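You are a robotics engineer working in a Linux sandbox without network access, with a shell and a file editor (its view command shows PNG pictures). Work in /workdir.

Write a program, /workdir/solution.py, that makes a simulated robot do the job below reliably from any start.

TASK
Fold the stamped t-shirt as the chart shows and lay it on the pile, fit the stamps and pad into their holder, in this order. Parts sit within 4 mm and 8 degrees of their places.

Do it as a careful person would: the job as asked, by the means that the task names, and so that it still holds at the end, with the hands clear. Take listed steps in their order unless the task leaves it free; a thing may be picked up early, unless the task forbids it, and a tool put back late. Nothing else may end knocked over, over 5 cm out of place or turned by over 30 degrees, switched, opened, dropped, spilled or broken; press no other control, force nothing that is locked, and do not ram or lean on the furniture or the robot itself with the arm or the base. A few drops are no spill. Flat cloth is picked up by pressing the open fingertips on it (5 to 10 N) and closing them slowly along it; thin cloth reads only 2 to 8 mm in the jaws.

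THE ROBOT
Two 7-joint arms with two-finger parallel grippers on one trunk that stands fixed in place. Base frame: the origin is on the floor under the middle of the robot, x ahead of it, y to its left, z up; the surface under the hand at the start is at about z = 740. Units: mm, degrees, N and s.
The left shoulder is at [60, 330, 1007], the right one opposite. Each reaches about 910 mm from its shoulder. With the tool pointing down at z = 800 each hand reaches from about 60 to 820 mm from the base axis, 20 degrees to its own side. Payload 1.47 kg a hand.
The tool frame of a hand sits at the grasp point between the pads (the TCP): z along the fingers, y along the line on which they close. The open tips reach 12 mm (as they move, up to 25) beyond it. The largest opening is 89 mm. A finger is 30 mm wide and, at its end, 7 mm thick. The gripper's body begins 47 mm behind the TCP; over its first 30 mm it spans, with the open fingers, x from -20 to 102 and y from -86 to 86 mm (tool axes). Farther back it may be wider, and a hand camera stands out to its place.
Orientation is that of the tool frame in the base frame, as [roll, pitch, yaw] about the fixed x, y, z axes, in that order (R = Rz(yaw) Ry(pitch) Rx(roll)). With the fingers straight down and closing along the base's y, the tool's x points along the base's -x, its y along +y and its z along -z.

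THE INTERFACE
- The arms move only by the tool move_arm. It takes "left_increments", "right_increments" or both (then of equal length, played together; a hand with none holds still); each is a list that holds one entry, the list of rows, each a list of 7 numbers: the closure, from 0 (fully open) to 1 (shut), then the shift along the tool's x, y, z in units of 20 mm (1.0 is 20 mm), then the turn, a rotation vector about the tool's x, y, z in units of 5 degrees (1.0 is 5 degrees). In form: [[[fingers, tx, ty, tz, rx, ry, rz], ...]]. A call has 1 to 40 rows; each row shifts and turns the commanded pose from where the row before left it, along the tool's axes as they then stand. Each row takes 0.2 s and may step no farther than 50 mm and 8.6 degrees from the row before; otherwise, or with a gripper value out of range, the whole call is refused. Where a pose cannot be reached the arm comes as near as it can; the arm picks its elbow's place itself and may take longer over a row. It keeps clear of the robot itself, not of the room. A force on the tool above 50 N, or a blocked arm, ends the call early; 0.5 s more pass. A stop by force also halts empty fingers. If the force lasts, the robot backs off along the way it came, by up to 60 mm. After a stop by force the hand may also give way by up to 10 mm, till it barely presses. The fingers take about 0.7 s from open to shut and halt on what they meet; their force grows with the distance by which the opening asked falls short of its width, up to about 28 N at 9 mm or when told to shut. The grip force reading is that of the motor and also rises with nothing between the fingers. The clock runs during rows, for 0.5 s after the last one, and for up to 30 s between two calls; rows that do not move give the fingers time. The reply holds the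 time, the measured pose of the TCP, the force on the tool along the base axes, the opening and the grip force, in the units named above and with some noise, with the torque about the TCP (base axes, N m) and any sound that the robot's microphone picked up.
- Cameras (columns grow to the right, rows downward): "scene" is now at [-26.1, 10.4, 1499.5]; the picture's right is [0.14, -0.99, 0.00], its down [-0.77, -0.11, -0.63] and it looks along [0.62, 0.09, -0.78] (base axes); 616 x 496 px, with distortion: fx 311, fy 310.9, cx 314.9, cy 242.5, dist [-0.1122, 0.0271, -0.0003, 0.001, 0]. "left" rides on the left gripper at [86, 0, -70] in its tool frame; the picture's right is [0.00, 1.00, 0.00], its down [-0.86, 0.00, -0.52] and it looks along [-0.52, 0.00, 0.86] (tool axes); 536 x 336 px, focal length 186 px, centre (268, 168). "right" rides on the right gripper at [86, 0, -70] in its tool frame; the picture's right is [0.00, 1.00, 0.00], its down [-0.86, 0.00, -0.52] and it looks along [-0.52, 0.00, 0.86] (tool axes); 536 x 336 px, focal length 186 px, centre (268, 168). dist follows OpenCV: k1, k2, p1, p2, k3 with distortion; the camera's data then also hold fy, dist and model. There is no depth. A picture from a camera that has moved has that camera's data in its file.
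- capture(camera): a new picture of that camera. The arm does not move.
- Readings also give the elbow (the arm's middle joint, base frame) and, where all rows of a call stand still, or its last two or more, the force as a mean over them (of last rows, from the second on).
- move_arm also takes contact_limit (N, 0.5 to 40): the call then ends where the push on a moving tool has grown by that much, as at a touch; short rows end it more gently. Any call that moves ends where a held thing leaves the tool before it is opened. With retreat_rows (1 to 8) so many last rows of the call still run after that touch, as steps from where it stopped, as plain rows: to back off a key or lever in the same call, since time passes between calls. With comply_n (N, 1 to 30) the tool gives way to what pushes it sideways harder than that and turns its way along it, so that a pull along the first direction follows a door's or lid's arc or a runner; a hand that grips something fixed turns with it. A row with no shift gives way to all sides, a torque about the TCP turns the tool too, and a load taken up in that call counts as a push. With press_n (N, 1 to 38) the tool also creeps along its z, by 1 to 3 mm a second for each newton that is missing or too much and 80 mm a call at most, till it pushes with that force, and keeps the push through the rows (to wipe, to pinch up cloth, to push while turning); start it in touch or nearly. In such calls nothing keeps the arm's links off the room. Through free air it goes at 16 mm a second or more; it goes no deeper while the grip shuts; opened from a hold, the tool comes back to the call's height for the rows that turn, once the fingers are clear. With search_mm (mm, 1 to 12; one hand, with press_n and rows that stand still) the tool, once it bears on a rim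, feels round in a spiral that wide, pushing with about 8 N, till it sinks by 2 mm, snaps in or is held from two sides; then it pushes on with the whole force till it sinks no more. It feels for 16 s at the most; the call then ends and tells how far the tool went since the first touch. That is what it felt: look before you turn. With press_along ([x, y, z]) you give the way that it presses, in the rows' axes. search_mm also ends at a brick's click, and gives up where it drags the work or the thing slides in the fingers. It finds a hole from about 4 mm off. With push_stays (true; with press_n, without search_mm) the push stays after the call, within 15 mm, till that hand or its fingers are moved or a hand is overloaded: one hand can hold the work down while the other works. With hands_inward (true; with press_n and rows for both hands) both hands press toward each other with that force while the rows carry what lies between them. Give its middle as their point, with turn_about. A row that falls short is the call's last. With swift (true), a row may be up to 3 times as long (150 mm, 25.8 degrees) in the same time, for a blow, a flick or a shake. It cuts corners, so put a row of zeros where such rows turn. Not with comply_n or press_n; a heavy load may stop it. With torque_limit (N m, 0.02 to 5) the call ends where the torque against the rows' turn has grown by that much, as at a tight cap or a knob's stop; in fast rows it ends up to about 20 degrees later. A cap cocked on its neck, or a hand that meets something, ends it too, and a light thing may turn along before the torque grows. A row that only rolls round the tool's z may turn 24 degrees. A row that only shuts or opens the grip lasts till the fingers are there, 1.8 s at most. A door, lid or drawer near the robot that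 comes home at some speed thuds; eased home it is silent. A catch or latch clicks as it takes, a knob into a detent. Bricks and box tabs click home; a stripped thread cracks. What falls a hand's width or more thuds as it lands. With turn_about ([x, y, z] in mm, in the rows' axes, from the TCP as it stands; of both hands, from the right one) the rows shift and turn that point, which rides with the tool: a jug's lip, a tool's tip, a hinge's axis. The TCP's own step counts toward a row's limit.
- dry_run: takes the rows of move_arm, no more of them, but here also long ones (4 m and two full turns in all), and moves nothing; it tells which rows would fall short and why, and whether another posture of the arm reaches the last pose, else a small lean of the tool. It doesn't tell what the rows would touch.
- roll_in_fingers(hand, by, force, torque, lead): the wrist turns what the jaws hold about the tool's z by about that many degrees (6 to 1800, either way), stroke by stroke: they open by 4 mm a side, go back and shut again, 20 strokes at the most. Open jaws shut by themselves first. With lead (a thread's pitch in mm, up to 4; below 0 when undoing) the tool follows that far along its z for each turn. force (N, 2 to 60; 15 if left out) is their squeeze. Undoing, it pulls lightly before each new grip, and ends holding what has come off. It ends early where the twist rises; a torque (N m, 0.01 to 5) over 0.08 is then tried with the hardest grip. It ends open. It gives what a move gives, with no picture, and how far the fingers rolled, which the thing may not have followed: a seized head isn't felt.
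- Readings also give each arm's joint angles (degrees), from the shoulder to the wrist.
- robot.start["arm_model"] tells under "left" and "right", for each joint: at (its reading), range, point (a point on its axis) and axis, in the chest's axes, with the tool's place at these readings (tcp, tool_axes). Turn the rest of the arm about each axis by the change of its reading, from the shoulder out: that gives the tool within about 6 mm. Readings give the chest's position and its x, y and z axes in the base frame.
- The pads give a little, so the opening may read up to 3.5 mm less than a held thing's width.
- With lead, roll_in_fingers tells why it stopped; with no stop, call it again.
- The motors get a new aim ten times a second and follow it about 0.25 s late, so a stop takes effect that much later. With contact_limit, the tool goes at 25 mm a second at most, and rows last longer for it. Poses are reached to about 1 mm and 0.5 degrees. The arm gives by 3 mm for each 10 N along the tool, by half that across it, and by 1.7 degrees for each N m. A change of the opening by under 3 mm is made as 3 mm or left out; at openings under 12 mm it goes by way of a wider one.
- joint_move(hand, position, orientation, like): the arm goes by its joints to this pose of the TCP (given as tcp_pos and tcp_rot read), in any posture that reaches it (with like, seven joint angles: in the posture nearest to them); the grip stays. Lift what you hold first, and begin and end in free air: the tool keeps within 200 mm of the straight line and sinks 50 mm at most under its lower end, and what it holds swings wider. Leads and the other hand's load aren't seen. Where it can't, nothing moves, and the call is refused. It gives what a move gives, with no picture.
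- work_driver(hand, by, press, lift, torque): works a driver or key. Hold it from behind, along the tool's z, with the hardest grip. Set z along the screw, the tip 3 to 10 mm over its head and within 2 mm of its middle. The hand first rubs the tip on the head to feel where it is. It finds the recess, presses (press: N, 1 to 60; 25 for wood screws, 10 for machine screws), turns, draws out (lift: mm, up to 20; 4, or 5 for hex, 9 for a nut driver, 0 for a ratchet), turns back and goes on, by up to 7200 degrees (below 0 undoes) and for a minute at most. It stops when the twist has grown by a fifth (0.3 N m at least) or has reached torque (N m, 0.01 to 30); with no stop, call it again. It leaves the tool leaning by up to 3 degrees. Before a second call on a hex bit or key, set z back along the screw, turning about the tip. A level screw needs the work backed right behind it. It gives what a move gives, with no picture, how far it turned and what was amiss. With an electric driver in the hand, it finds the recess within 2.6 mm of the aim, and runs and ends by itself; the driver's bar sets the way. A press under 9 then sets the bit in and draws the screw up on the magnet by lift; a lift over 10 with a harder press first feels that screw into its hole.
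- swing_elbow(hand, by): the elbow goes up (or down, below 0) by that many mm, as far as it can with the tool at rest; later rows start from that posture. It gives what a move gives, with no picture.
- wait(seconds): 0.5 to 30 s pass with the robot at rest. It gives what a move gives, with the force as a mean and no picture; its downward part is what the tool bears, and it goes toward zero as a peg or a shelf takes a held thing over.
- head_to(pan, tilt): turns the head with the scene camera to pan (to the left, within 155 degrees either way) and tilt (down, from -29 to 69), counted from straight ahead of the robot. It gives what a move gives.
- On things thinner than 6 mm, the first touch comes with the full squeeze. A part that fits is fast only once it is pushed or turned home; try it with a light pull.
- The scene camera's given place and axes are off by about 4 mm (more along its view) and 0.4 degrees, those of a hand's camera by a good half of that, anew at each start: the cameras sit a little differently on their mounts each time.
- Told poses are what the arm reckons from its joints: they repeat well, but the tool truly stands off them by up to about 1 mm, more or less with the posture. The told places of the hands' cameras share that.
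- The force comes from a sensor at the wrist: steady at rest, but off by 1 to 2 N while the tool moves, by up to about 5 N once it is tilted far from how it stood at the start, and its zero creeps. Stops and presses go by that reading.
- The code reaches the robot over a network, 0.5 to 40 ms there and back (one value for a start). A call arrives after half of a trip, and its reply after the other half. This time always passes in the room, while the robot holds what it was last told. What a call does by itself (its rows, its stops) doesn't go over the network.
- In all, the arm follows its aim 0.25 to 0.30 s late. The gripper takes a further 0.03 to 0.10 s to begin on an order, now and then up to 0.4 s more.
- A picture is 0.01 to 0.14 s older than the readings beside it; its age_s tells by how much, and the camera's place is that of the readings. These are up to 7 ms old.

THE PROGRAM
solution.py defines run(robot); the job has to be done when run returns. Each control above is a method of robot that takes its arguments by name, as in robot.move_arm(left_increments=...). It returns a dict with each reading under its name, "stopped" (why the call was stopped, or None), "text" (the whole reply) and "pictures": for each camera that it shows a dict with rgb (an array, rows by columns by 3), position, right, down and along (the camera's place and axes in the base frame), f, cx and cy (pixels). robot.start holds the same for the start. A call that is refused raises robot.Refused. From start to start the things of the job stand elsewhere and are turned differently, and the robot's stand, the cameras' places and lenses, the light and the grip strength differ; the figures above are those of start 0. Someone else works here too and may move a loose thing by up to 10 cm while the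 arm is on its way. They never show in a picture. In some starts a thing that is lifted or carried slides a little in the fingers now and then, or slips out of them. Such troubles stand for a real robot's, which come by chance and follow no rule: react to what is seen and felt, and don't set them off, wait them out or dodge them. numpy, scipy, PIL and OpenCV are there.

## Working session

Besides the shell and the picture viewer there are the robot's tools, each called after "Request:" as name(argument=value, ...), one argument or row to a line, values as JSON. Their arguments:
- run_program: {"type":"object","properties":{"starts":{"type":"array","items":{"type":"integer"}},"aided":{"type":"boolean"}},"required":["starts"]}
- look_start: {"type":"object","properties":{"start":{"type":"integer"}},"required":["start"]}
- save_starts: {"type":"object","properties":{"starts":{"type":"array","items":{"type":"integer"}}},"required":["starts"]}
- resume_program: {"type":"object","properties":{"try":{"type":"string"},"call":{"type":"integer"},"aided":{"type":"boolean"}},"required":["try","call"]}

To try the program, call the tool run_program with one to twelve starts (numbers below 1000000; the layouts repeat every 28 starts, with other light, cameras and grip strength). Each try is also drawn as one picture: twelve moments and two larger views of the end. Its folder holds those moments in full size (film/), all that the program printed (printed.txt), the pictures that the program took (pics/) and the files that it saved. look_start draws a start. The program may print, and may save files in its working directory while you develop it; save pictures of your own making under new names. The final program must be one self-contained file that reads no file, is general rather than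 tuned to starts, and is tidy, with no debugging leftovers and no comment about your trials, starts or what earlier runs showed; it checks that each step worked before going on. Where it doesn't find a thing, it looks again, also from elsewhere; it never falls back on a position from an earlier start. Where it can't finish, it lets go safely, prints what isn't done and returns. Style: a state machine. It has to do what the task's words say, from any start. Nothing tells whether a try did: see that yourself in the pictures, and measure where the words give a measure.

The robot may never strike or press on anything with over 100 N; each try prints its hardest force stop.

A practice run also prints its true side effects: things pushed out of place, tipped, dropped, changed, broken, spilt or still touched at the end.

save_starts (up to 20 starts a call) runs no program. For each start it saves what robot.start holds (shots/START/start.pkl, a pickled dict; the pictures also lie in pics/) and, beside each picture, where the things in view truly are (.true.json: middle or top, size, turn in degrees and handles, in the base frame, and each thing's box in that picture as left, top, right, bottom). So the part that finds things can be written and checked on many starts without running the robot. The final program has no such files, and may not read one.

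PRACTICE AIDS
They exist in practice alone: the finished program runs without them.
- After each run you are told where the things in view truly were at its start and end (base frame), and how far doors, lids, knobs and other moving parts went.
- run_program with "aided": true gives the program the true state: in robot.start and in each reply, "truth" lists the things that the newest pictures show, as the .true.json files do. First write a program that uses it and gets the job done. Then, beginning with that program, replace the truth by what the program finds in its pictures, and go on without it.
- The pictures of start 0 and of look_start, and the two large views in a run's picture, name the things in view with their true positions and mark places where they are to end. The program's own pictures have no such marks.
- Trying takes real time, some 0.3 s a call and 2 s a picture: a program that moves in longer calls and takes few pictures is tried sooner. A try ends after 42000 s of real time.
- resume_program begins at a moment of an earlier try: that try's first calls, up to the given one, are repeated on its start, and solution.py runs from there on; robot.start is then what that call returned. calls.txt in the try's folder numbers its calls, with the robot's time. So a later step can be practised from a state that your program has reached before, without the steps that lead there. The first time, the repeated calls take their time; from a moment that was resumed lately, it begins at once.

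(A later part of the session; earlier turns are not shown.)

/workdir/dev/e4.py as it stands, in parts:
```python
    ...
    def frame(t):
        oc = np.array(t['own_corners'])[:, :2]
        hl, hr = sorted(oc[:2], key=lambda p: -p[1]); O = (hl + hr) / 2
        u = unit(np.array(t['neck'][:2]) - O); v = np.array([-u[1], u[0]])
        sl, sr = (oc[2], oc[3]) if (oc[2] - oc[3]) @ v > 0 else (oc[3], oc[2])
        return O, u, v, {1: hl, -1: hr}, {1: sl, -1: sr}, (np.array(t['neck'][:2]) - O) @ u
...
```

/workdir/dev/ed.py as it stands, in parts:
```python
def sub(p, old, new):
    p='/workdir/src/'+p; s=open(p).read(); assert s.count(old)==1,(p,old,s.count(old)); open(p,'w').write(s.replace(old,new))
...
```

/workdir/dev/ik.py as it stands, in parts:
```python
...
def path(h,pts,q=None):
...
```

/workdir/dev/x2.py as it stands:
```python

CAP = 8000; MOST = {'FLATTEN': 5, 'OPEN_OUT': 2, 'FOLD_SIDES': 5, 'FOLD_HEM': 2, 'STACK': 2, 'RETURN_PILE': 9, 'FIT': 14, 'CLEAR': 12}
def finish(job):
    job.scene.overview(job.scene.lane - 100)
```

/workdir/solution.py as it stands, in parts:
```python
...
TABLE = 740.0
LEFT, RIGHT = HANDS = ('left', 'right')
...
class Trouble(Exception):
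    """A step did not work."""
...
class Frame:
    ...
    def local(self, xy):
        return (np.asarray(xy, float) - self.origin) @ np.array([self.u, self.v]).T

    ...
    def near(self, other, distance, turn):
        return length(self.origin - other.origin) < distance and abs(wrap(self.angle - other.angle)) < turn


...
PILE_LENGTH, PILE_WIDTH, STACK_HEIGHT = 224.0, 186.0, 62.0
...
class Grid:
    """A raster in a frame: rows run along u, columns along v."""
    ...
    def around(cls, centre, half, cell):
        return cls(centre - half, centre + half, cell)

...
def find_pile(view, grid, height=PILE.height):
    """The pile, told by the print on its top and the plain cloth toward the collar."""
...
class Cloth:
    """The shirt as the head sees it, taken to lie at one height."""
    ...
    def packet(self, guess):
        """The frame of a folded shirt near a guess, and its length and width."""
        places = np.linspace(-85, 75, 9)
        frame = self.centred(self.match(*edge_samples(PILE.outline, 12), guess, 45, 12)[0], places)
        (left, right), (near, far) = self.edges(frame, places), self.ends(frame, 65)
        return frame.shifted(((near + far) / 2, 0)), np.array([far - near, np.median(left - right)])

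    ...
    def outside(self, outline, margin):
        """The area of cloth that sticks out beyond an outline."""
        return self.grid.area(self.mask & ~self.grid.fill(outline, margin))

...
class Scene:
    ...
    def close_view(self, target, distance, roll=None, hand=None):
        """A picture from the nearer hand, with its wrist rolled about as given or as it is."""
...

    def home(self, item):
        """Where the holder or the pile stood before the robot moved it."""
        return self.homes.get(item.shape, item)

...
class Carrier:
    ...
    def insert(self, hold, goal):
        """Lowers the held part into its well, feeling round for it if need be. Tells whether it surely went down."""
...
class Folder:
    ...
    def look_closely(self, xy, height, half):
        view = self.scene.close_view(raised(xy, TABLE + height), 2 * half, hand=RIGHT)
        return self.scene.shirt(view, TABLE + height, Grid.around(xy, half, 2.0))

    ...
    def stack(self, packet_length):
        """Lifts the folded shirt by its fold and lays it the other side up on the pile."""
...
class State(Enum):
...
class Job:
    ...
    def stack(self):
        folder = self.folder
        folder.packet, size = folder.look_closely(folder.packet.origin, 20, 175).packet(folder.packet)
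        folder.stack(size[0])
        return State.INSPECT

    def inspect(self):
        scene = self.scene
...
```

```bash
cd /workdir && cat src/g_carry.py src/g_pile.py
```

```text
# ---------------------------------------------------------------- carrying rigid things

GRIP_HEIGHT, RIM_HEIGHT = 11.0, 9.3
CARRY_HEIGHT = 9.0
NUDGES = [radius * heading(angle) for radius, first in ((1.6, 0), (2.6, 45), (3.6, 0)) for angle in range(first, 360, 90)]
SHUT_TIPS = raised(rectangle(30, 14), 0)
FINGER_FOOT = np.array([(x, y) for x in (-15, 0, 15) for y in (0, 11)])


@dataclass(frozen=True)
class Hold:
    """How a hand holds a thing: the closing line in the thing's frame, and the lean about that line."""
    hand: str
    closing: float
    width: float
    middle: tuple
    lean: float

    def pose(self, item, opening=None):
        yaw = item.frame.angle + self.closing - 90
        height = item.foot + (RIM_HEIGHT if item.shape is HOLDER else GRIP_HEIGHT)
        height += 15 * abs(math.sin(math.radians(self.lean)))
        tips = Pose(raised(item.frame.at(self.middle), height), yaw, self.lean * heading(yaw), opening)
        return replace(tips, point=tips.at((0, 0, tips_short(self.width))))

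    def fingers(self, item):
        frame = item.frame.shifted(self.middle, self.closing - 90)
        return frame.at(np.vstack([(FINGER_FOOT + [0, self.width / 2]) * [1, side] for side in (1, -1)]))


class Carrier:
    """Picks up stamps, pad and holder and sets them down."""

    def __init__(self, arms, eyes, scene):
        self.arms, self.eyes, self.scene = arms, eyes, scene

    def finger_room(self, hold, item):
        return min((gap_to(outline, hold.fingers(item)) for outline in self.scene.obstacles(item)), default=20)

    def cost(self, hold, item):
        pose = hold.pose(item)
        gap = self.finger_room(hold, item) if self.scene.table.allows(hold.hand, pose) else 0
        if gap < 0.5:
            return math.inf
        gap = gap if self.scene.heap is None else min(gap, gap_to(self.scene.heap, hold.fingers(item)))
        return 2 * max(12 - gap, 0) + 0.4 * abs(hold.lean) + 0.1 * max(240 - span(hold.hand, pose.point), 0)

    def plan(self, item, goal, period):
        """The best hold for bringing a thing to a goal that may be turned by steps of a period, or None."""
        goals = [replace(goal, frame=goal.frame.shifted((0, 0), turn)) for turn in range(0, 360, period)]
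        best = (math.inf, None)
        for lean, hand, (closing, width, middle), flip in itertools.product(
                (0, -8, 8, -16, 16, -24), HANDS, item.shape.grips, (0, 180)):
            hold = Hold(hand, closing + flip, width, middle, lean)
            cost = self.cost(hold, item) if 0.8 * abs(lean) < best[0] else math.inf
            for turned in goals if cost < best[0] else ():
                roll = abs(twist(hand, hold.pose(item)) - twist(hand, hold.pose(turned)))
                total = cost + self.cost(hold, turned) + 0.01 * roll
                if total < best[0]:
                    best = (total, (hold, turned))
        return best[1]

    def free_places(self, item, barred=np.False_):
        """Free places for a thing, on the green table before the one beside it, and the nearest first."""
        scene = self.scene
        green = ROOM.depth(ROOM.fill(scene.table.outline)) > 8
        free = (green & scene.table.bare(ROOM) | scene.table.spare) & ~barred
        taken = scene.obstacles(replace(item, foot=TABLE)) + [scene.pile.outline]
        taken += [] if scene.heap is None else [scene.heap]
        for outline in taken + ([] if item.shape is HOLDER else [scene.home(scene.holder).outline]):
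            free &= ~ROOM.fill(outline, 28)
        depth, spots = ROOM.depth(free), ROOM.xy[::4, ::4].reshape(-1, 2)
        places = []
        for angle in (0, 90) if item.shape is HOLDER else (item.frame.angle,):
            rim = Frame(np.zeros(2), angle).at(np.vstack([edge_samples(item.shape.outline, 20)[0], item.shape.outline]))
            places += [Item(item.shape, Frame(spot, angle))
                       for spot in spots[ROOM.read(depth, spots[:, None] + rim).min(axis=1) > 4]]
        return sorted(places, key=lambda place: length(place.top - item.top) + 400 * (place.top[1] > scene.table.left))

    def carry_to_any(self, item, places):
        """Carries a thing to the first of some places for which there is a hold. Tells whether there was one."""
        for place in places[::3][:30]:
            plan = self.plan(item, place, 180 if item.shape is HOLDER else 90)
            if plan:
                self.carry(item, *plan)
                return True
        return False

    def set_aside(self, item, barred):
        """Carries a thing out of a barred area, if it can to a place from which one hand can bring it where it belongs."""
        home = self.scene.home(self.scene.holder).frame.shifted(item.shape.well or (0, 0))
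        places = self.free_places(item, barred)
        for ends, reach in (((item.frame, home), 725), ((item.frame, home), 770), ((item.frame,), 770)):
            hands = [hand for hand in HANDS if all(span(hand, end.origin) < 770 for end in ends)]
            if self.carry_to_any(item, [place for place in places if any(span(hand, place.top) < reach for hand in hands)]):
                return
        self.relay(item)

    def relay(self, item):
        """Carries a thing to a place where either hand can take it anew."""
        if not self.carry_to_any(item, [place for place in self.free_places(item) if length(place.top - item.top) > 100
                                        and all(span(hand, place.top) < 700 for hand in HANDS)]):
            raise Trouble(f'there is no free place for the {item.shape.name}')

    def bring(self, item, goal):
        """Carries a thing to its goal, or else to a place from which it can be brought there."""
        plan = self.plan(item, goal, item.shape.period)
        if plan:
            self.carry(item, *plan)
        else:
            self.relay(item)

    @staticmethod
    def hover(hold, item, opening=None):
        """The pose from which the hand's camera sees a thing or a well."""
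        pose = hold.pose(item, opening)
        return replace(pose, point=pose.at((-45, 0, -150 if item.shape is HOLDER else -60)))

    def sight(self, hand, item):
        """Finds a thing in the hand's picture, about where it was."""
        view, scene = self.eyes.look(hand), self.scene
        if item.shape is HOLDER:
            seen, score = fit(view, item, 14, 5)
            if score > 0.3:
                return scene.update(seen)
        for label in labels_near(view, item.frame.origin, item.foot, 20)[:1] if item.shape is not HOLDER else ():
            seen, score = identify(view, label, [shape for shape in PARTS if shape not in scene.fitted], item.foot)[0]
            if is_part(seen, score + 0.1 * (seen.shape is item.shape)) and scene.update(seen).shape is item.shape:
                turn = wrap(seen.frame.angle - item.frame.angle, item.shape.period) * (item.shape is not ROUND)
                return scene.update(replace(seen, frame=Frame(seen.frame.origin, item.frame.angle + turn)))
        scene.lose(item.shape, item.frame.origin)
        raise Trouble(f'the {item.shape.name} is not where it was')

    def approach(self, hold, item, opening):
        arms, hand = self.arms, hold.hand
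        arms.rest(OTHER[hand])
        if hand not in self.eyes.trued and item.foot == TABLE:
            with contextlib.suppress(Trouble):
                self.scene.true_camera(item, hand=hand)
        arms.travel({hand: self.hover(hold, item, opening)})
        seen = self.sight(hand, item)
        if not seen.frame.near(item.frame, 15, 15):
            raise Trouble(f'the {item.shape.name} has been moved')
        return seen

    def check_grip(self, hold, item):
        if not -4.5 < self.arms.opening(hold.hand) - hold.width < 2.5:
            raise Trouble(f'the {item.shape.name} is not squarely in the fingers')

    def carry(self, item, hold, goal):
        arms, scene, hand = self.arms, self.scene, hold.hand
        spare = np.clip(self.finger_room(hold, item), 3.5, 6.5 if item.shape is HOLDER else 9)
        opening = min(hold.width + 2 * spare, FULL_OPENING)
        item = self.approach(hold, item, opening)
        if item.shape is HOLDER:
            scene.homes.setdefault(HOLDER, item)
        try:
            pose = hold.pose(item, opening)
            arms.move({hand: [pose.lifted(45), pose.lifted(22), pose.lifted(22)]})
            arms.move({hand: [pose]}, contact_limit=8)
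            arms.grip(hand, 0)
            self.check_grip(hold, item)
            self.skim(hold, item, hold.pose(goal), 45 if goal.foot > TABLE else 0)
            down = self.insert(hold, goal) if goal.foot > TABLE else self.lower(hand, hold.pose(goal), CARRY_HEIGHT) < 2.5
            arms.grip(hand, min(hold.width + 8, FULL_OPENING))
            arms.lift_off(hand, 35)
        except Trouble:
            scene.lose(item.shape, arms.pose(hand).point[:2])
            raise
        if goal.foot > TABLE and down:
            scene.fitted.add(item.shape)
            scene.update(scene.well(item.shape))
        else:
            arms.move({hand: [self.hover(hold, goal, FULL_OPENING)]})
            self.sight(hand, goal if goal.foot == TABLE else replace(goal, foot=goal.foot + WELL_DEPTH / 2))

    def skim(self, hold, item, goal, short=0):
        """Carries a thing to above a goal, or so far short of it that the camera sees the goal.

        The thing stays just clear of the table and of what stands on it, so that it cannot fall far.
        """
        hand, relief, held = hold.hand, self.scene.relief(item), hold.pose(item)
        level = held.point[2] - item.foot + TABLE
        hull = cv2.convexHull(np.float32(np.vstack([item.outline, hold.fingers(item)])))[:, 0]
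        hull = Frame(held.point[:2], held.yaw).local(hull)
        corners = self.arms.way_to(hand, goal.moved(raised(short * heading(goal.yaw), level - goal.point[2])), level)[:-1]
        poses = corners[:1]
        for last, following in zip(corners, corners[1:]):
            count = 1 + int(max(length(following.point - last.point) / 28, abs(following.yaw - last.yaw) / 7))
            poses += [Arms.between(hand, last, following, (k + 1) / count, True) for k in range(count)]
        heights = [relief[ROOM.fill(Frame(pose.point[:2], pose.yaw).at(hull))].max() for pose in poses]
        self.arms.move({hand: [Pose(raised(pose.point[:2], level + height + CARRY_HEIGHT), pose.yaw, hold.lean * heading(pose.yaw))
                               for pose, height in zip(poses, ndimage.maximum_filter1d(heights, 3))]}, step=36)
        self.check_grip(hold, item)

    def lower(self, hand, pose, start):
        """Lowers the held thing from a height until it stands. Tells by how much the hand stayed above the pose."""
        self.arms.move({hand: [pose.lifted(start)] * 2}, step=20)
        self.arms.follow({hand: [pose.lifted(-5)]}, step=4, contact_limit=3.5)
        if self.arms.opening(hand) < 15:
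            raise Trouble('the held thing slipped out')
        return self.arms.pose(hand).point[2] - pose.point[2]

    def insert(self, hold, goal):
        """Lowers the held part into its well, feeling round for it if need be. Tells whether it surely went down."""
        scene, hand = self.scene, hold.hand
        holder, score = fit(self.eyes.look(hand), scene.holder, 4, 2, scene.fitted, 0.2)
        if score > 0.3:
            turn = goal.frame.angle - scene.holder.frame.angle
            goal = replace(goal, frame=scene.update(holder).frame.shifted(goal.shape.well, turn))
        pose = hold.pose(goal)
        self.skim(hold, goal, pose)
        first = self.lower(hand, pose, WELL_DEPTH + 12)
        if first < 2.5:
            return True
        for nudge in NUDGES:
            self.arms.move({hand: [self.arms.pose(hand).lifted(2.5)]})
            short = self.lower(hand, pose.moved(pose.axes[:, :2] @ nudge * [1, 1, 0]), first + 2.5)
            if short < max(first - 6, 2.5):
                return short < 2.5
        self.lower(hand, pose, first + 2.5)
        return False

    def feel_seat(self, item):
        """Touches a part that lies on the holder, to learn how high it stands. Tells whether it is in its well."""
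        arms, well = self.arms, self.scene.well(item.shape)
        hand = min(HANDS, key=lambda hand: length(item.top - SHOULDER[hand]))
        poses = [stretched(hand, Pose(item.top, azimuth(hand, item.top) + 180 + turn, opening=0))
                 for turn in sorted(range(-160, 161, 40), key=abs)]
        arms.rest(OTHER[hand])
        arms.travel({hand: max(poses, key=lambda pose: self.scene.table.allows(hand, pose.lifted(-14))).lifted(18)})
        touched = arms.touch_down(hand, 32, 3)
        foot = arms.pose(hand).at(SHUT_TIPS)[:, 2].min() - item.shape.height
        arms.move({hand: [arms.pose(hand).lifted(30), arms.pose(hand).lifted(40, opening=FULL_OPENING)]}, step=15)
        if not touched:
            self.scene.lose(item.shape, item.frame.origin)
            raise Trouble(f'the {item.shape.name} is not where it was')
        self.scene.update(replace(item, foot=foot))
        return foot < well.foot + 2.5 and length(item.frame.origin - well.frame.origin) < 6


# ---------------------------------------------------------------- sliding the pile

CURVE = 0.09
AMPLE_GAP = 30.0
EASY_X = 470.0


@dataclass(frozen=True)
class Pusher:
    """Open fingers against a side of the pile, leaning clear of what lies on it.

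    The side is the angle of its normal in the pile's frame. A flip of 180 has the camera over the pile.
    The fingers come down and go up at a gap from that side.
    """
    hand: str
    side: float
    flip: float
    lean: float
    gap: float

    def pose(self, pile, off=0.0):
        face, half = pile.shifted((0, 0), self.side), abs(PILE.outline[0] @ heading(self.side))
        spot = raised(face.at((half + 13.5 + off * self.gap, 0)), TABLE + 5 + 0.2 * self.lean)
        tips = Pose(spot, face.angle + 180 + self.flip, -self.lean * face.u, FULL_OPENING)
        return replace(tips, point=tips.at((0, 0, tips_short(FULL_OPENING))))


def course(pile, goal, side):
    """The frames through which a push from one side takes the pile toward a goal, curving by CURVE degrees a mm at most."""
    face = goal.shifted((0, 0), side)
    distance, aside = face.local(pile.origin)
    first = wrap(pile.angle - goal.angle)
    turn = np.clip(-first, -CURVE * distance, CURVE * distance)
    spare = CURVE * distance - abs(turn)
    bulge = np.clip(6 * (bearing((distance, aside)) - first - turn / 2), -spare, spare)
    shares = np.linspace(0, 1, 2 + int(distance / 22))
    angles = first + shares * (turn + bulge * (1 - shares))
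    drifts = np.append(0, np.cumsum(np.tan(np.radians(angles[1:] + angles[:-1]) / 2))) * distance * shares[1]
    return [Frame(face.at((distance * (1 - share), aside - drift)), goal.angle + angle)
            for share, drift, angle in zip(shares, drifts, angles)]


class Slider:
    """Draws the bare pile by its top, and pushes it by its sides once the shirt lies on it."""

    def __init__(self, arms, scene):
        self.arms, self.scene = arms, scene
        self.failed = []

    def drawing(self, goal):
        """The poses that draw the pile to a goal, turning it on the near part of the table and as far as the wrist can."""
        start, plans = self.scene.pile.frame, []
        shortest, way = wrap(goal.angle - start.angle), goal.origin - start.origin
        middle = start.origin + way * ([0.9, 0.25] if way[0] < 0 else [0.2, 0.4])
        turned = goal.origin - unit(goal.origin - middle) * min(50, 0.3 * length(way))
        points = raised([start.origin, middle, turned, goal.origin], TABLE + PILE.height - tips_short(FULL_OPENING))
        for turn, share, roll in itertools.product(
                (shortest, shortest - math.copysign(360, shortest)), (1, 0.5, 0), range(15, 350, 15)):
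            yaws = azimuth(RIGHT, start.origin) + roll + share * (turn + np.clip(turn, -6, 6)) * np.array([0, 0, 1, 1])
            if all(12 < yaw - azimuth(RIGHT, point) < 348 for point, yaw in zip(points, yaws)):
                poses = [squarely(RIGHT, Pose(point, yaw, opening=FULL_OPENING)) for point, yaw in zip(points, yaws)]
                if all(self.scene.table.allows(RIGHT, pose) and pose.lean @ heading(pose.yaw) < 20 for pose in poses):
                    cost = 3 * abs(wrap(shortest - share * turn)) + abs(share * turn) + 0.05 * abs(roll - 180)
                    plans.append((cost + sum(length(pose.lean) for pose in poses), poses))
        if not plans:
            raise Trouble('the pile is out of reach')
        return min(plans, key=lambda plan: plan[0])[1]

    def draw(self, goal):
        """Presses the open fingers on the pile and draws it toward a goal."""
        arms, scene = self.arms, self.scene
        poses = self.drawing(goal)
        scene.homes.setdefault(PILE, scene.pile)
        arms.rest(LEFT)
        arms.travel({RIGHT: poses[0].lifted(14)})
        if not arms.touch_down(RIGHT, 26, 4):
            raise Trouble('the fingers missed the pile')
        sunk = arms.pose(RIGHT).point[2] - poses[0].point[2]
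        arms.follow({RIGHT: [pose.lifted(sunk) for pose in [poses[0]] * 3 + poses + [poses[-1]]]},
                    step=18, turn=6, press_n=8)
        reached = arms.pose(RIGHT)
        scene.pile = Item(PILE, Frame(reached.point[:2], scene.pile.frame.angle + reached.yaw - poses[0].yaw))
        arms.lift_off(RIGHT, 60)

    def pusher(self, hand, side, frames):
        """The pusher that can follow one side of the pile through these frames, or None."""
        for (lean, gap), flip in itertools.product(((12, AMPLE_GAP), (25, AMPLE_GAP), (16, 16), (4, 18)), (0, 180)):
            pusher = Pusher(hand, side, flip, lean, gap)
            if any(pusher == other and frames[0].near(frame, 30, 12) for other, frame in self.failed):
                continue
            poses = [pusher.pose(frames[0], 1), pusher.pose(frames[-1], 1), *map(pusher.pose, frames[2::3])]
            if (all(self.scene.table.allows(hand, pose) for pose in poses)
                    and np.ptp([twist(hand, pose) for pose in poses]) < 200):
                return pusher
        return None

    def stays_clear(self, frames, doubt):
        """Whether the pile stays well on the table, off the chart and off what was set aside."""
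        table = self.scene.table
        gaps = [table.chart_gap(raised(frame.at(edge_samples(PILE.outline, 40)[0]), TABLE)) for frame in frames]
        return (min(gaps) >= min(gaps[0], 22 + doubt) and frames[-1].origin[1] < self.scene.lane + 50 - doubt
                and all(frame.origin[0] > table.front + 60 + doubt for frame in frames[1:]))

    @staticmethod
    def strokes(pile, home):
        """What might be done next: the side that each hand takes, and the frames that the pile goes through."""
        wanted = wrap(home.angle - pile.angle)
        for side in range(0, 360, 90):
            facing = (pile.angle + side) % 360
            for turn in {np.clip(facing + turn, 42, 162) - facing for turn in (wanted, wanted - 20, wanted + 20, -70, -45, 45, 70)}:
                if 42 < facing < 162 and abs(turn) > 12:
                    yield ({LEFT: side, RIGHT: side + 180},
                           [pile.shifted((0, 0), step) for step in np.linspace(0, turn, 2 + int(abs(turn) / 6))])
            for share, turn in ((1, 0), (0.75, 0), (0.5, 0), (1, -12), (1, 12)):
                if abs(wanted + turn) < 30 and home.shifted((0, 0), side + turn).local(pile.origin)[0] > 8:
                    frames = course(pile, home.shifted((0, 0), turn), side)
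                    yield {RIGHT: side}, frames[:1 + math.ceil(share * (len(frames) - 1))]
            for distance in (50, 110, 180):
                yield {RIGHT: side}, course(pile, pile.shifted(-distance * heading(side)), side)

    def next_stroke(self, home):
        """The first stroke of the shortest series that brings the pile home, or None if none is worth making.

        A later stroke counts only if it could also be made with the pile a little off its planned place.
        """
        def misfit(frame):
            """How badly the pile is placed, and about how many strokes would mend that."""
            off, turn = length(frame.origin - home.origin), abs(wrap(frame.angle - home.angle))
            worth = math.hypot(off, 1.8 * turn) / 12
            return (100 + turn, 2.5 + turn / 45) if turn > 28 else (worth, min(worth, 1 + worth / 25))

        order, seen = itertools.count(), set()
        queue, best = [(0, next(order), 0, None, {}, [self.scene.pile.frame])], (math.inf, None)
        while queue and len(seen) < 200 and queue[0][0] < best[0]:
            _, _, count, first, sides, frames = heapq.heappop(queue)
            pile, doubt = frames[-1], 12 if first else 0
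            key = (*np.round(pile.origin / 12), round(pile.angle % 360 / 6))
            if key in seen or sides and not self.stays_clear(frames, doubt):
                continue
            doubtful = [Frame(frame.origin + [math.copysign(doubt, frame.origin[0] - EASY_X), 0], frame.angle)
                        for frame in frames]
            pushers = {hand: self.pusher(hand, side, doubtful) for hand, side in sides.items()}
            if all(pushers.values()):
                seen.add(key)
                count += 1.5 * any(pusher.gap < AMPLE_GAP for pusher in pushers.values())
                first = first or pushers and (pushers, frames)
                best = min(best, (count + misfit(pile)[0], first), key=lambda result: result[0])
                for sides, frames in self.strokes(pile, home):
                    heapq.heappush(queue, (count + 1 + misfit(frames[-1])[1], next(order), count + 1, first, sides, frames))
        return best[1]

    def shove(self, pushers, frames):
        """Sets the fingers down beside the pile, takes it through these frames and lifts them off."""
        arms, first, last = self.arms, frames[0], frames[-1]
        arms.rest(*(hand for hand in HANDS if hand not in pushers))
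        try:
            arms.travel({hand: pusher.pose(first, 1).lifted(70) for hand, pusher in pushers.items()}, TABLE + 150)
            arms.move({hand: [pusher.pose(first, 1)] for hand, pusher in pushers.items()}, step=25)
            self.scene.pile = Item(PILE, last)
            arms.move({hand: [pusher.pose(first, off) for off in (0.67, 0.33, 0.13)] + [*map(pusher.pose, frames)]
                       + [pusher.pose(last, off) for off in (0, 0.5, 1)] + [pusher.pose(last, 1).lifted(70)]
                       for hand, pusher in pushers.items()}, step=25)
        except Trouble:
            self.failed += [(pusher, first) for pusher in pushers.values()]
            raise
```

```bash
cd /workdir && cat src/c_vision.py; cat tmp/t23.py
```

```text
# ---------------------------------------------------------------- pictures

FINGER_ROW = 190
MOUNT_ERROR = {'scene': (2.5, 2.5, 5.0, 0.3, 0.3, 0.3), **dict.fromkeys(HANDS, (1.5, 1.5, 2.5, 0.17, 0.17, 0.17))}


class Grid:
    """A raster in a frame: rows run along u, columns along v."""

    def __init__(self, low, high, cell, frame=Frame(np.zeros(2))):
        self.low, self.cell, self.frame = np.asarray(low, float), cell, frame
        self.us, self.vs = (np.arange(start, end, cell) for start, end in zip(low, high))
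        self.shape = (len(self.us), len(self.vs))
        self.xy = frame.at(np.stack(np.meshgrid(self.us, self.vs, indexing='ij'), axis=-1))

    @classmethod
    def around(cls, centre, half, cell):
        return cls(centre - half, centre + half, cell)

    def index(self, xy):
        return (self.frame.local(xy) - self.low) / self.cell

    def read(self, image, xy):
        return ndimage.map_coordinates(image, np.moveaxis(self.index(xy), -1, 0), order=1, output=float)

    def fill(self, outline, margin=0.0):
        mask = np.zeros(self.shape, np.uint8)
        cv2.fillPoly(mask, [np.int32(np.round(self.index(outline)[:, ::-1]))], 1)
        return self.grown(mask > 0, margin)

    def depth(self, mask):
        """How far each cell lies inside the mask."""
        return np.minimum(cv2.distanceTransform(np.uint8(mask), cv2.DIST_L2, 5), 1e4) * self.cell

    def grown(self, mask, radius):
        return self.depth(~mask) <= radius

    def closed(self, mask, radius):
        return self.depth(self.grown(mask, radius)) > radius

    def opened(self, mask, radius):
        return self.grown(self.depth(mask) > radius, radius)

    def area(self, image):
        return float(image.sum()) * self.cell ** 2

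    def blur(self, image, width):
        return cv2.GaussianBlur(np.float32(image), (0, 0), width / self.cell)


def largest(mask):
    labels, count = ndimage.label(mask)
    return labels == 1 + np.argmax(np.bincount(labels.ravel())[1:]) if count else mask


def chroma(rgb):
    logs = np.log(rgb + 4)
    return np.stack([logs[..., 0] - logs[..., 1], logs[..., 2] - logs[..., 1]], axis=-1)


class View:
    """A picture with its camera. The mount is the camera's shift and turn, in its own axes."""

    def __init__(self, camera, picture, mount, table_colour=None):
        self.camera, self.picture, self.table_colour = camera, picture, table_colour
        axes = np.array([picture['right'], picture['down'], picture['along']], float)
        self.position = np.array(picture['position'], float) + mount[:3] @ axes
        self.axes = Rotation.from_rotvec(mount[3:], degrees=True).as_matrix().T @ axes
        self.focal = np.array([picture['f'], picture.get('fy', picture['f'])])
        self.centre = np.array([picture['cx'], picture['cy']])
        self.dist = np.array(picture.get('dist', np.zeros(5)), float)

    def distort(self, rays):
        x, y = rays[..., 0], rays[..., 1]
        k1, k2, p1, p2, k3 = self.dist
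        r2 = np.minimum(x * x + y * y, 2.5)
        scale = 1 + r2 * (k1 + r2 * (k2 + r2 * k3))
        return np.stack([x * scale + 2 * p1 * x * y + p2 * (r2 + 2 * x * x),
                         y * scale + 2 * p2 * x * y + p1 * (r2 + 2 * y * y)], axis=-1)

    def project(self, points):
        local = (points - self.position) @ self.axes.T
        return self.distort(local[..., :2] / np.maximum(local[..., 2:], 1.0)) * self.focal + self.centre

    def cast(self, pixels, z):
        """Where the rays of these pixels meet the height z."""
        rays = seen = (pixels - self.centre) / self.focal
        for _ in range(12):
            rays = rays + seen - self.distort(rays)
        ways = raised(rays, 1.0) @ self.axes
        return self.position[:2] + ways[..., :2] * (z - self.position[2]) / ways[..., 2:]

    def carry_to(self, xy, z, other_z):
        """Where points at height z seem to lie if they are taken to be at another height."""
        nadir, eye = self.position[:2], self.position[2]
        return nadir + (xy - nadir) * (eye - other_z) / (eye - z)

    def silhouette(self, item, z, height=None):
        """The outline that an item covers in a top view at height z."""
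        heights = (item.foot, item.foot + (height or item.shape.height))
        points = np.vstack([self.carry_to(item.outline, level, z) for level in heights])
        return cv2.convexHull(np.float32(points))[:, 0]

    def rectify(self, grid, z):
        """The picture laid onto the height z, and which cells of it were seen."""
        rgb = np.float32(self.picture['rgb'])
        pixels = np.float32(self.project(raised(grid.xy, z)))
        last_row = FINGER_ROW if self.camera in HANDS else rgb.shape[0] - 2
        seen = (pixels > 1).all(axis=-1) & (pixels < [rgb.shape[1] - 2, last_row]).all(axis=-1)
        return cv2.remap(rgb, pixels, None, cv2.INTER_CUBIC, borderMode=cv2.BORDER_REPLICATE).clip(0), seen

    def pixel_size(self, point):
        return length(point - self.position) / self.focal[0]


class TopView:
    """A view laid onto one height, with its cells sorted by their colour against the table's green."""

    def __init__(self, view, grid, z):
        self.view, self.grid, self.z = view, grid, z
        rgb, self.seen = view.rectify(grid, z)
        rgb = grid.blur(rgb, 0.6 * view.pixel_size(raised(grid.xy.mean(axis=(0, 1)), z)))
        self.red, self.blue = np.moveaxis(chroma(rgb) - view.table_colour[:2], -1, 0)
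        self.light = rgb[..., 1] / view.table_colour[2]
        lit = self.seen & (self.light > 0.22)
        self.green = lit & (self.red < 0.13) & (self.blue > -0.13)
        yellow = lit & (self.blue < -0.15) & (self.blue < -0.72 * self.red)
        yellow &= grid.grown(grid.depth(yellow) > 5, 12)
        self.cloth = yellow | ndimage.binary_fill_holes(grid.closed(yellow, 18)) & lit & ~self.green
        self.wood = lit & (self.red > 0.33) & ~self.cloth
        self.grey = lit & (self.red > 0.15) & (self.red < 0.33) & (np.abs(self.blue - 0.04) < 0.13)

    def print_map(self):
        """How strongly each cell of the cloth is printed, from 0 to 1."""
        inner = self.grid.depth(self.cloth) > 9
        if not inner.any():
            return np.zeros(self.grid.shape)
        bluer = self.grid.blur(self.blue, 3) - np.percentile(self.blue[inner], 65) - 0.045
        redder = np.where(bluer > -0.09, self.grid.blur(self.red, 3) - np.median(self.red[inner]) - 0.05, 0)
        return np.clip(np.maximum(bluer, redder) / 0.06, 0, 1) * inner


def table_colour(view):
    """The chroma and the brightness of the table, as this camera shows them."""
    rgb, seen = view.rectify(Grid((380, -800), (800, 400), 6.0), TABLE)
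    rgb = rgb[seen & (rgb[..., 1] > 40)]
    tones = chroma(rgb)
    greenest = np.median(tones[tones[:, 0] <= np.percentile(tones[:, 0], 30)], axis=0)
    table = np.linalg.norm(tones - greenest, axis=1) < 0.12
    return np.append(np.median(tones[table], axis=0), np.median(rgb[table, 1]))


class Eyes:
    """The three cameras. They are set true against each other on things that several of them have seen."""

    def __init__(self, arms):
        self.arms = arms
        self.mounts = {camera: np.zeros(6) for camera in MOUNT_ERROR}
        self.colours = {camera: table_colour(View(camera, picture, self.mounts[camera]))
                        for camera, picture in arms.robot.start['pictures'].items()}
        self.sightings, self.trued = [], set()

    def look(self, camera):
        picture = self.arms.robot.capture(camera=camera)['pictures'][camera]
        return View(camera, picture, self.mounts[camera], self.colours[camera])

    def renewed(self, view):
        return View(view.camera, view.picture, self.mounts[view.camera], view.table_colour)

    def look_toward(self, xy):
        """A picture from the head, turned to a place on the table."""
        pan, tilt = bearing(xy + [120, 0]), 56.0
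        if length(np.subtract(self.arms.readings['head pan, tilt'], [pan, tilt])) > 4:
            self.arms.call('head_to', pan=pan, tilt=tilt)
        return self.look('scene')

    def calibrate(self, sightings, trust):
        """Takes up sightings (view, item) of one thing at rest, and gives that thing where it best fits them."""
        item = sightings[-1][1]
        self.sightings.append((item.top[2], trust, [(view, view.project(seen.top)) for view, seen in sightings]))
        spread = np.concatenate(list(MOUNT_ERROR.values()))

        def places(errors):
            mounts = dict(zip(MOUNT_ERROR, (errors * spread).reshape(3, 6)))
            return mounts, [np.array([View(view.camera, view.picture, mounts[view.camera]).cast(pixel, z)
                                      for view, pixel in views]) for z, _, views in self.sightings]

        def misfit(errors):
            return np.concatenate([errors] + [((seen - seen.mean(axis=0)) * weight).ravel()
                                              for seen, (_, weight, _) in zip(places(errors)[1], self.sightings)])

        self.mounts, found = places(optimize.least_squares(misfit, np.zeros(18), method='lm', max_nfev=40).x)
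        return replace(item, frame=Frame(found[-1].mean(axis=0), item.frame.angle))


# ---------------------------------------------------------------- finding rigid things

def search(scores, frame, span, turn, step, radius):
    """The frame nearby that scores best, found from coarse to fine. The scores are for a frame and many shifts."""
    for _ in range(4):
        steps = np.arange(-math.ceil(span / step), math.ceil(span / step) + 1) * step
        shifts = np.array(list(itertools.product(steps, steps)))
        turns = np.linspace(-turn, turn, 1 + 2 * math.ceil(turn / math.degrees(step / radius)))
        table = np.array([scores(frame.shifted((0, 0), angle), shifts) for angle in turns])
        row, column = np.unravel_index(table.argmax(), table.shape)
        frame = Frame(frame.origin + shifts[column], frame.angle + turns[row])
        span, turn, step = step, min(turn, math.degrees(step / radius)), step / 2.9
    return frame, table.max()


def edges_of(view, item, filled, spacing):
    """The edges that a camera sees of an item, as points in its frame at the height of its top, with normals and weights.

    The wells of the holder show their rims, or else the parts that fill them.
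    """
    frame, z = item.frame, item.top[2]
    prisms = [(item.shape.outline, 1, z, item.foot)]
    for part in PARTS if item.shape is HOLDER else ():
        floor = z - WELL_DEPTH
        prisms.append((part.outline + part.well, 1, floor + part.height, z) if part in filled else
                      (part.outline + part.well, -1, z, floor))
    shadows = {part: view.silhouette(Item(part, frame.shifted(part.well), z), z, part.height - WELL_DEPTH)
               for part in filled}
    edges = []
    for owner, (outline, side, top, foot) in zip((None, *PARTS), prisms):
        points, normals = edge_samples(outline, spacing)
        rims = frame.at(points + (side < 0) * WELL_PLAY * normals)
        walls = side * ((frame.local(view.position[:2]) - points) * normals).sum(axis=1) > 0
        edges += [(*frame.local(point), *normal, weight)
                  for among, height, weight in ((slice(None), top, 1.0), (walls, foot, 0.4))
                  for point, normal in zip(view.carry_to(rims[among], height, z), normals[among])
                  if all(part is owner or gap_to(shadow, [point]) > 2 for part, shadow in shadows.items())]
    edges = np.array(edges)
    return edges[:, :2], edges[:, 2:4], edges[:, 4]


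def fit(view, guess, span, turn, filled=(), least_seen=0.6):
    """Lays an item's edges onto those of the picture, near a guess. Gives the item and a score up to 1."""
    top = guess.top
    pixel = view.pixel_size(top)
    radius = np.linalg.norm(guess.shape.outline, axis=1).max()
    grid = Grid.around(top[:2], radius + span + 40, max(pixel / 2, radius / 150))
    rgb, seen = view.rectify(grid, top[2])
    red, green, blue = np.moveaxis(grid.blur(rgb, 0.5 * pixel) / view.table_colour[2], -1, 0)
    tones = np.array([(red + green + blue) / 4, 2 * (red - green), 2 * (blue - green)])
    du, dv = np.gradient(tones * pixel / grid.blur(green + 0.3, 8 * pixel), grid.cell, axis=(1, 2))
    seen = grid.depth(seen) > 2 * pixel
    maps = [(a * b).sum(axis=0) * seen for a, b in ((du, du), (du, dv), (dv, dv))]

    def scores(frame, shifts):
        points, normals, weights = edges_of(view, replace(guess, frame=frame), filled, max(radius / 14, 3.0))
        places, (nu, nv) = frame.at(points), Frame(np.zeros(2), frame.angle).at(normals).T
        uu, uv, vv = (grid.read(image, places + shifts[:, None]) for image in maps)
        edge = np.sqrt(np.maximum(nu * nu * uu + 2 * nu * nv * uv + nv * nv * vv, 0))
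        return (edge / (edge + 0.2)) @ weights / max(grid.read(seen, places) @ weights, least_seen * weights.sum())

    frame, score = search(scores, guess.frame, span, turn, max(1.6 * pixel, span / 7), radius)
    return replace(guess, frame=frame), score


def best_rectangle(grid, inside, size):
    """The frame of the rectangle that holds most of a map and has least of it round its rim."""
    reach = length(size) / 2 + 20
    stencil = Grid.around(np.zeros(2), math.ceil(reach / grid.cell) * grid.cell, grid.cell)
    best = (-np.inf, None)
    for angle in range(-90, 90, 6):
        beyond = (np.abs(Frame(np.zeros(2), angle).local(stencil.xy)) - np.divide(size, 2)).max(axis=-1)
        kernel = np.float32((beyond < 0) - 0.7 * ((beyond >= 0) & (beyond < 20))) / (beyond < 0).sum()
        match = cv2.filter2D(np.float32(inside), -1, kernel, borderType=cv2.BORDER_CONSTANT)
        if match.max() > best[0]:
            best = (match.max(), Frame(grid.xy[np.unravel_index(match.argmax(), match.shape)], angle))
    return best


def find_holder(view, grid, filled=()):
    top = TopView(view, grid, TABLE + HOLDER.height)
    wood = ndimage.binary_fill_holes(top.wood & (top.light < 1.3)) & ~top.green
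    share, frame = best_rectangle(grid, wood, (184, 128))
    if share < 0.35:
        return None
    item, score = max((fit(view, Item(HOLDER, frame.shifted((0, 0), turn)), 18, 9, filled) for turn in (0, 180)),
                      key=lambda result: result[1])
    return item if score > 0.25 else None


def find_pile(view, grid, height=PILE.height):
    """The pile, told by the print on its top and the plain cloth toward the collar."""
    top = TopView(view, grid, TABLE + height)
    printed = top.print_map()
    _, frame = best_rectangle(grid, top.cloth + 4 * printed, (PILE_LENGTH, PILE_WIDTH))
    marks, plain = grid.blur(printed, 7), grid.blur(top.cloth * (1 - printed), 7)

    def scores(frame, shifts):
        return (grid.read(marks, frame.at(PRINT_MARKS) + shifts[:, None]).mean(axis=1)
                * grid.read(plain, frame.at(PLAIN_MARKS) + shifts[:, None]).mean(axis=1))

    frame, score = search(scores, frame, 48, 180, 12, 90)
    return Item(PILE, frame) if score > 0.25 else None


def spots_of(grid, mask, radius):
    """The middles of the blobs in a mask that are at least this thick."""
    depth, spots = grid.blur(grid.depth(mask), 4), []
    while depth.max() > radius and len(spots) < 12:
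        spots.append(grid.xy[np.unravel_index(depth.argmax(), depth.shape)])
        depth[np.linalg.norm(grid.xy - spots[-1], axis=-1) < 36] = 0
    return spots


def labels_near(view, xy, foot, radius):
    """The middles of the blue labels that stamps and pad bear, the nearest first."""
    grid = Grid.around(xy, radius + 15, 1.0)
    top = TopView(view, grid, foot + 26)
    ink = top.seen & (top.light > 0.25) & (top.blue - 0.45 * np.abs(top.red - 0.4) > 0.07) & ~top.cloth
    labels = ndimage.binary_fill_holes(grid.grown(ink, 6))
    return sorted((spot for spot in spots_of(grid, labels, 6) if length(spot - xy) < radius),
                  key=lambda spot: length(spot - xy))


def is_part(item, score):
    """Whether a fit is good enough; the pad's dark edges show less clearly than those of the stamps."""
    return score > (0.34 if item.shape is PAD else 0.39)


def identify(view, xy, shapes, foot):
    """How each shape would stand with its label at this place, with its score; the best comes first."""
    return sorted((fit(view, Item(shape, Frame(xy), foot), 6, shape.period / 2) for shape in shapes),
                  key=lambda result: -result[1])


# packet and stack measures as the program could take them
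import sys; sys.path.insert(0,'/workdir/dev')
from lib import *
for d in sorted(glob.glob('/workdir/runs/0*_start*/log.txt')):
    run,s=re.findall(r'runs/(\d+)_start(\d+)',d)[0]
    if run not in sys.argv[1:]: continue
    ns=calls(run,s,'look_closely<stack.* PIC'); ms=calls(run,s,'inspect.* PIC')
    if not ns or not ms: continue
    n=ns[0]; st=state(run,s,n); v=rview(run,s,n); t=st['table']
    sc=S.Scene(None,None); sc.table=S.Table(t[0],t[1],t[2],S.Frame(*t[3]),t[4],None); sc.pile=S.Item(S.PILE,S.Frame(st['pile'][1],st['pile'][2]))
    g=S.Frame(*st['packet']); c=sc.shirt(v,760,S.Grid.around(g.origin,175,2.0)); f,size=c.packet(g)
    out=[size.round(),round(c.outside(f.at(S.rectangle(*size)),12)),round(c.missing(f.at(S.rectangle(*(size-30)))))]
    v=rview(run,s,ms[0]); grid=S.Grid.around(sc.pile.frame.origin,200,2.0); seen=S.find_pile(v,grid,S.STACK_HEIGHT)
    c=S.Cloth(v,grid,740+S.STACK_HEIGHT,np.True_)
    print(run,s,*out,'| print',seen and (sc.pile.frame.local(seen.frame.origin).round(),round(S.wrap(seen.frame.angle-sc.pile.frame.angle))),'out',[round(c.outside(sc.pile.outline,m)) for m in (10,15,25)])
```

```bash
cd /workdir && cat dev/ed.py && cat build.sh && cat > tmp/e7.py <<'EOF'
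import sys; sys.path.insert(0,'/workdir/dev')
from ed import *
sub('i_job', '''        folder.packet, size = folder.look_closely(folder.packet.origin, 20, 175).packet(folder.packet)
        folder.stack(size[0])
''', '''        folder.packet, size = folder.look_closely(folder.packet.origin, 20, 175).packet(folder.packet)
        if np.abs(size - [PILE_LENGTH, PILE_WIDTH]).max() > 55:
            raise Trouble('the folded shirt is not of the size of the pile')
        folder.stack(size[0])
''')
sub('i_job', '''        scene = self.scene
        view = scene.close_view(scene.pile.top, 340, hand=RIGHT)
        seen = find_pile(view, Grid.around(scene.pile.frame.origin, 200, 2.0), STACK_HEIGHT)
        if seen:
            scene.cover = (seen.frame.local(scene.pile.frame.origin), scene.pile.frame.angle - seen.frame.angle)
        return State.RETURN_PILE
''', '''        if not self.scene.sight_stack():
            self.undone.append('lay the shirt square on the pile')
        return State.RETURN_PILE
''')
sub('f_scene', '''    def home(self, item):
''', '''    def sight_stack(self):
        """Notes where the pile lies under the shirt's print. Tells whether the shirt lies square on the pile."""
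        pile, grid = self.pile.frame, Grid.around(self.pile.frame.origin, 200, 2.0)
        view = self.close_view(self.pile.top, 340, hand=RIGHT)
        seen = find_pile(view, grid, STACK_HEIGHT)
        if not seen:
            raise Trouble('the print does not show on the pile')
        self.cover = (seen.frame.local(pile.origin), pile.angle - seen.frame.angle)
        shirt = Cloth(view, grid, TABLE + STACK_HEIGHT, np.True_)
        return seen.frame.near(pile, 50, 12) and shirt.outside(self.pile.outline, 15) < 300

    def home(self, item):
''')
EOF
python3 tmp/e7.py && sed -i "s/'FOLD_SIDES': 5, 'FOLD_HEM': 2/'FOLD_SIDES': 6, 'FOLD_HEM': 3/" dev/x2.py && cat dev/x2.py && ./build.sh "dev/log.py dev/x2.py" && python3 -m pyflakes solution.py 2>&1 | head; ls dev/replay.py; sed -n 1,60p dev/replay.py
```

```text
def sub(p, old, new):
    p='/workdir/src/'+p; s=open(p).read(); assert s.count(old)==1,(p,old,s.count(old)); open(p,'w').write(s.replace(old,new))
def cut(p, a, b):
    s=open('/workdir/src/'+p).read(); i=s.index(a); return s[i:s.index(b,i+1)] if b else s[i:]
def swap(p, a, b, new): sub(p, cut(p,a,b), new)
#!/bin/sh
# build.sh [dbg file]: joins src/ into solution.py (a dbg file is appended for practice runs)
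cd /workdir; cat src/[a-z]_*.py $1 > solution.py; python3 -m py_compile solution.py && wc -l solution.py
dev/replay.py
"""replay.py run start call [states]: runs single states on a kinematic stand-in that shows a past run's pictures."""
import sys; sys.path.insert(0,'/workdir/dev')
import lib; from lib import *
import ik, traceback
from scipy.spatial.transform import Rotation as Rot
os.chdir('/workdir/tmp')
exec(compile(open('/workdir/dev/log.py').read(),'log','exec'), S.__dict__)
class Refused(Exception): pass
class Fake:
    Refused=Refused
    def __init__(s,run,start,n):
        s.start=pickle.load(open(f'/workdir/shots/{int(start)%28}/start.pkl','rb')); s.st=dict(s.start); s.st['stopped']=None; s.st['text']=''
        s.run,s.s,s.n=run,start,n; s.held=4
        for h in S.HANDS: s.put(h,S.Pose(np.array([170,S.SIDE[h]*700.,880]),S.SIDE[h]*75+180))
    def put(s,h,p):
        s.st[h+'_tcp_pos']=p.tcp.tolist(); s.st[h+'_tcp_rot']=Rot.from_matrix(p.axes).as_euler('xyz',degrees=True).tolist()
        s.st[h+'_joint angles']=[0]*6+[S.SIDE[h]*(S.twist(h,p)-180)]; s.start.update(s.st)
    def move_arm(s,**kw):
        s.st=dict(s.st); s.st['stopped']='touch' if 'contact_limit' in kw and len(kw.get('left_increments',kw.get('right_increments'))[0])>2 else None
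        for h in S.HANDS:
            if h+'_increments' not in kw: continue
            p=np.array(s.st[h+'_tcp_pos'],float); R=Rot.from_euler('xyz',s.st[h+'_tcp_rot'],degrees=True).as_matrix()
            rows=kw[h+'_increments'][0]; assert 1<=len(rows)<=40; k=3 if kw.get('swift') else 1; out=[]
            for r in rows:
                assert 0<=r[0]<=1 and np.linalg.norm(r[1:4])*20<=50*k and np.linalg.norm(r[4:])*5<=(24 if abs(r[4])+abs(r[5])<1e-6 else 8.6*k),r
                p=p+R@np.array(r[1:4])*20; R=R@Rot.from_rotvec(np.array(r[4:])*5,degrees=True).as_matrix(); out.append((p+24*R[:,2]-[0,0,740]).round().astype(int).tolist()+[round(np.degrees(np.arccos(min(1,-R[2,2]))))])
            if VERB and not kw.get('swift'): S.LOG('     ',h[0],*out[::-1][::VERB][::-1])
            lean=S.unit(R[:2,2])*np.degrees(np.arccos(min(1,-R[2,2]))); yaw=-S.bearing((S.Pose(p,0,lean).axes.T@R)[:2,0]); s.put(h,S.Pose(p+24*R[:,2],yaw,lean))
            s.st[h+'_opening']=round(max(s.held,88.7*(1-rows[-1][0])),1)
        s.st['t']=round(s.st['t']+0.2*len(rows)+0.5,1); return s.st
    def head_to(s,pan,tilt): s.st['head pan, tilt']=[pan,tilt]; return s.st
    def wait(s,seconds): return s.st
    def capture(s,camera):
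        s.n=min(n for n in calls(s.run,s.s,' PIC '+camera) if n>s.n); return {'pictures':{camera:pic(rfile(s.run,s.s,s.n))},'text':''}
VERB=int(os.environ.get('V',0))
run,start=sys.argv[1:3]; open('log.txt','w')
for a in sys.argv[3:]:
    f=a.split(':'); n=int(f[0]); name,d=pickle.load(open(f'/workdir/runs/{run}_start{start}/state_{n}.pkl','rb'))
    fk=Fake(run,start,n); spy=S.Spy(fk); job=S.Job(spy); S.restore(job,d); job.arms.asked={h:88.7 for h in S.HANDS}
    if len(f)>1 and f[1]: name=f[1]
    if len(f)>2: fk.held=float(f[2])
    if len(f)>3: fk.n=int(f[3])
    t0=time.time()
    try: r=getattr(job,name.lower())()
    except Exception as e: r=traceback.format_exc()[-600:] if not isinstance(e,S.Trouble) else e
    S.LOG('==',name,'->',r,round(time.time()-t0,1))
print(re.sub(r' t\d+ R\d+| j\[[^]]*\]| F\[[^]]*\]','',open('log.txt').read()))Traceback (most recent call last):
  File "/workdir/tmp/e7.py", line 3, in <module>
    sub('i_job', '''        folder.packet, size = folder.look_closely(folder.packet.origin, 20, 175).packet(folder.packet)
    ~~~^^^^^^^^^^^^^^^^^^^^^^^^^^^^^^^^^^^^^^^^^^^^^^^^^^^^^^^^^^^^^^^^^^^^^^^^^^^^^^^^^^^^^^^^^^^^^^^^^^^^^^^^^^^^^^^^^^^
            folder.stack(size[0])
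            ^^^^^^^^^^^^^^^^^^^^^
    ...<3 lines>...
            folder.stack(size[0])
            ^^^^^^^^^^^^^^^^^^^^^
    ''')
    ^^^^
  File "/workdir/dev/ed.py", line 2, in sub
    p='/workdir/src/'+p; s=open(p).read(); assert s.count(old)==1,(p,old,s.count(old)); open(p,'w').write(s.replace(old,new))
                           ~~~~^^^
FileNotFoundError: [Errno 2] No such file or directory: '/workdir/src/i_job'
```

```bash
cd /workdir && sed -i "s/sub('i_job'/sub('i_job.py'/; s/sub('f_scene'/sub('f_scene.py'/" tmp/e7.py && python3 tmp/e7.py && sed -i "s/'FOLD_SIDES': 5, 'FOLD_HEM': 2/'FOLD_SIDES': 6, 'FOLD_HEM': 3/" dev/x2.py && cat dev/x2.py && ./build.sh "dev/log.py dev/x2.py" && grep -n '^==' runs/022_start398/log.txt | head -60 | tr '\n' ';' | cut -c1-1800
```

```text
CAP = 8000; MOST = {'FLATTEN': 5, 'OPEN_OUT': 2, 'FOLD_SIDES': 6, 'FOLD_HEM': 3, 'STACK': 2, 'RETURN_PILE': 9, 'FIT': 14, 'CLEAR': 12}
def finish(job):
    job.scene.overview(job.scene.lane - 100)
2144 solution.py
1:== SURVEY call 0 t 0;38:== CLEAR call 30 t 49;55:== CLEAR call 42 t 66;77:== CLEAR call 59 t 95;95:== CLEAR call 72 t 118;112:== CLEAR call 84 t 136;129:== CLEAR call 96 t 155;130:== OPEN_OUT call 96 t 155;152:== FLATTEN call 114 t 196;165:== FLATTEN call 124 t 222;170:== FOLD_SIDES call 126 t 225;177:== FOLD_SIDES call 132 t 238;186:== FOLD_SIDES call 140 t 257;190:== FOLD_HEM call 143 t 262;201:== FETCH_PILE call 152 t 284;211:== FETCH_PILE call 160 t 308;215:== STACK call 162 t 309;227:== INSPECT call 171 t 330;231:== RETURN_PILE call 174 t 336;240:== RETURN_PILE call 180 t 349;252:== RETURN_PILE call 189 t 371;262:== RETURN_PILE call 196 t 385;271:== RETURN_PILE call 202 t 397;279:== RETURN_PILE call 207 t 408;283:== RETURN_HOLDER call 209 t 410;297:== RETURN_HOLDER call 219 t 428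;318:== RETURN_HOLDER call 235 t 448;319:== FIT call 235 t 448;337:== FIT call 249 t 468;355:== FIT call 263 t 486;373:== FIT call 277 t 505;419:== FIT call 312 t 545;437:== FIT call 326 t 567;440:== FEEL call 328 t 568;463:== END t 602.6 real 5593;
```

```bash
cd /workdir && python3 dev/replay.py 022 398 171 162 2>&1 | cut -c1-200 | head -30; python3 dev/replay.py 022 413 $(grep '== INSPECT' runs/022_start413/log.txt | awk '{print $4}') 2>&1 | cut -c1-200 | tail -3; rm -rf tmp/src_023; cp -r src tmp/src_023
```

```text
1 travel<rest<close_view<sight_stack 3 l[170, 730, 904] o88.7 
2 travel<close_view<sight_stack<inspect 10 r[458, -281, 1038] o88.7 
3 close_view<sight_stack<inspect PIC right
== INSPECT -> State.RETURN_PILE 0.2
1 travel<rest<close_view<look_closely 3 l[170, 730, 904] o88.7 
2 travel<close_view<look_closely<stack 14 r[652, -64, 1028] o88.7 
3 close_view<look_closely<stack PIC right
  .. centred (657.1,-62.0,-2.4)
  .. packet ('(652.8,-61.8,-2.4)', [207, 174])
4 travel<pinch<stack<stack 14 l[557, 11, 843] o62.0 r[552, -126, 842] o62.0 
5 pinch<stack<stack 2 l[557, 11, 782] o62.0 r[552, -126, 782] o62.0 
6 pinch<stack<stack 10 l[586, 10, 782] o4 r[581, -128, 782] o4 
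7 release<stack<stack 7 l[565, 18, 831] o44.0 r[558, -135, 831] o44.0 
8 travel<pinch<stack<stack 3 l[561, 11, 841] o70.0 r[556, -127, 840] o70.0 
9 pinch<stack<stack 2 l[561, 11, 780] o70.0 r[556, -127, 780] o70.0 
10 pinch<stack<stack 10 l[594, 9, 780] o4 r[589, -128, 780] o4 
11 sweep<stack<stack 9 l[582, 10, 1014] o4 r[577, -127, 1014] o4 
12 sweep<stack<stack 14 l[314, -199, 985] o4 r[302, -336, 985] o4 
13 sweep<stack<stack 13 l[543, -220, 818] o4 r[530, -357, 818] o4 
14 release<stack<stack 7 l[564, -213, 867] o44.0 r[552, -367, 867] o44.0 
== STACK -> State.INSPECT 0.1

3 close_view<sight_stack<inspect PIC right
== INSPECT -> State.RETURN_PILE 0.2
```

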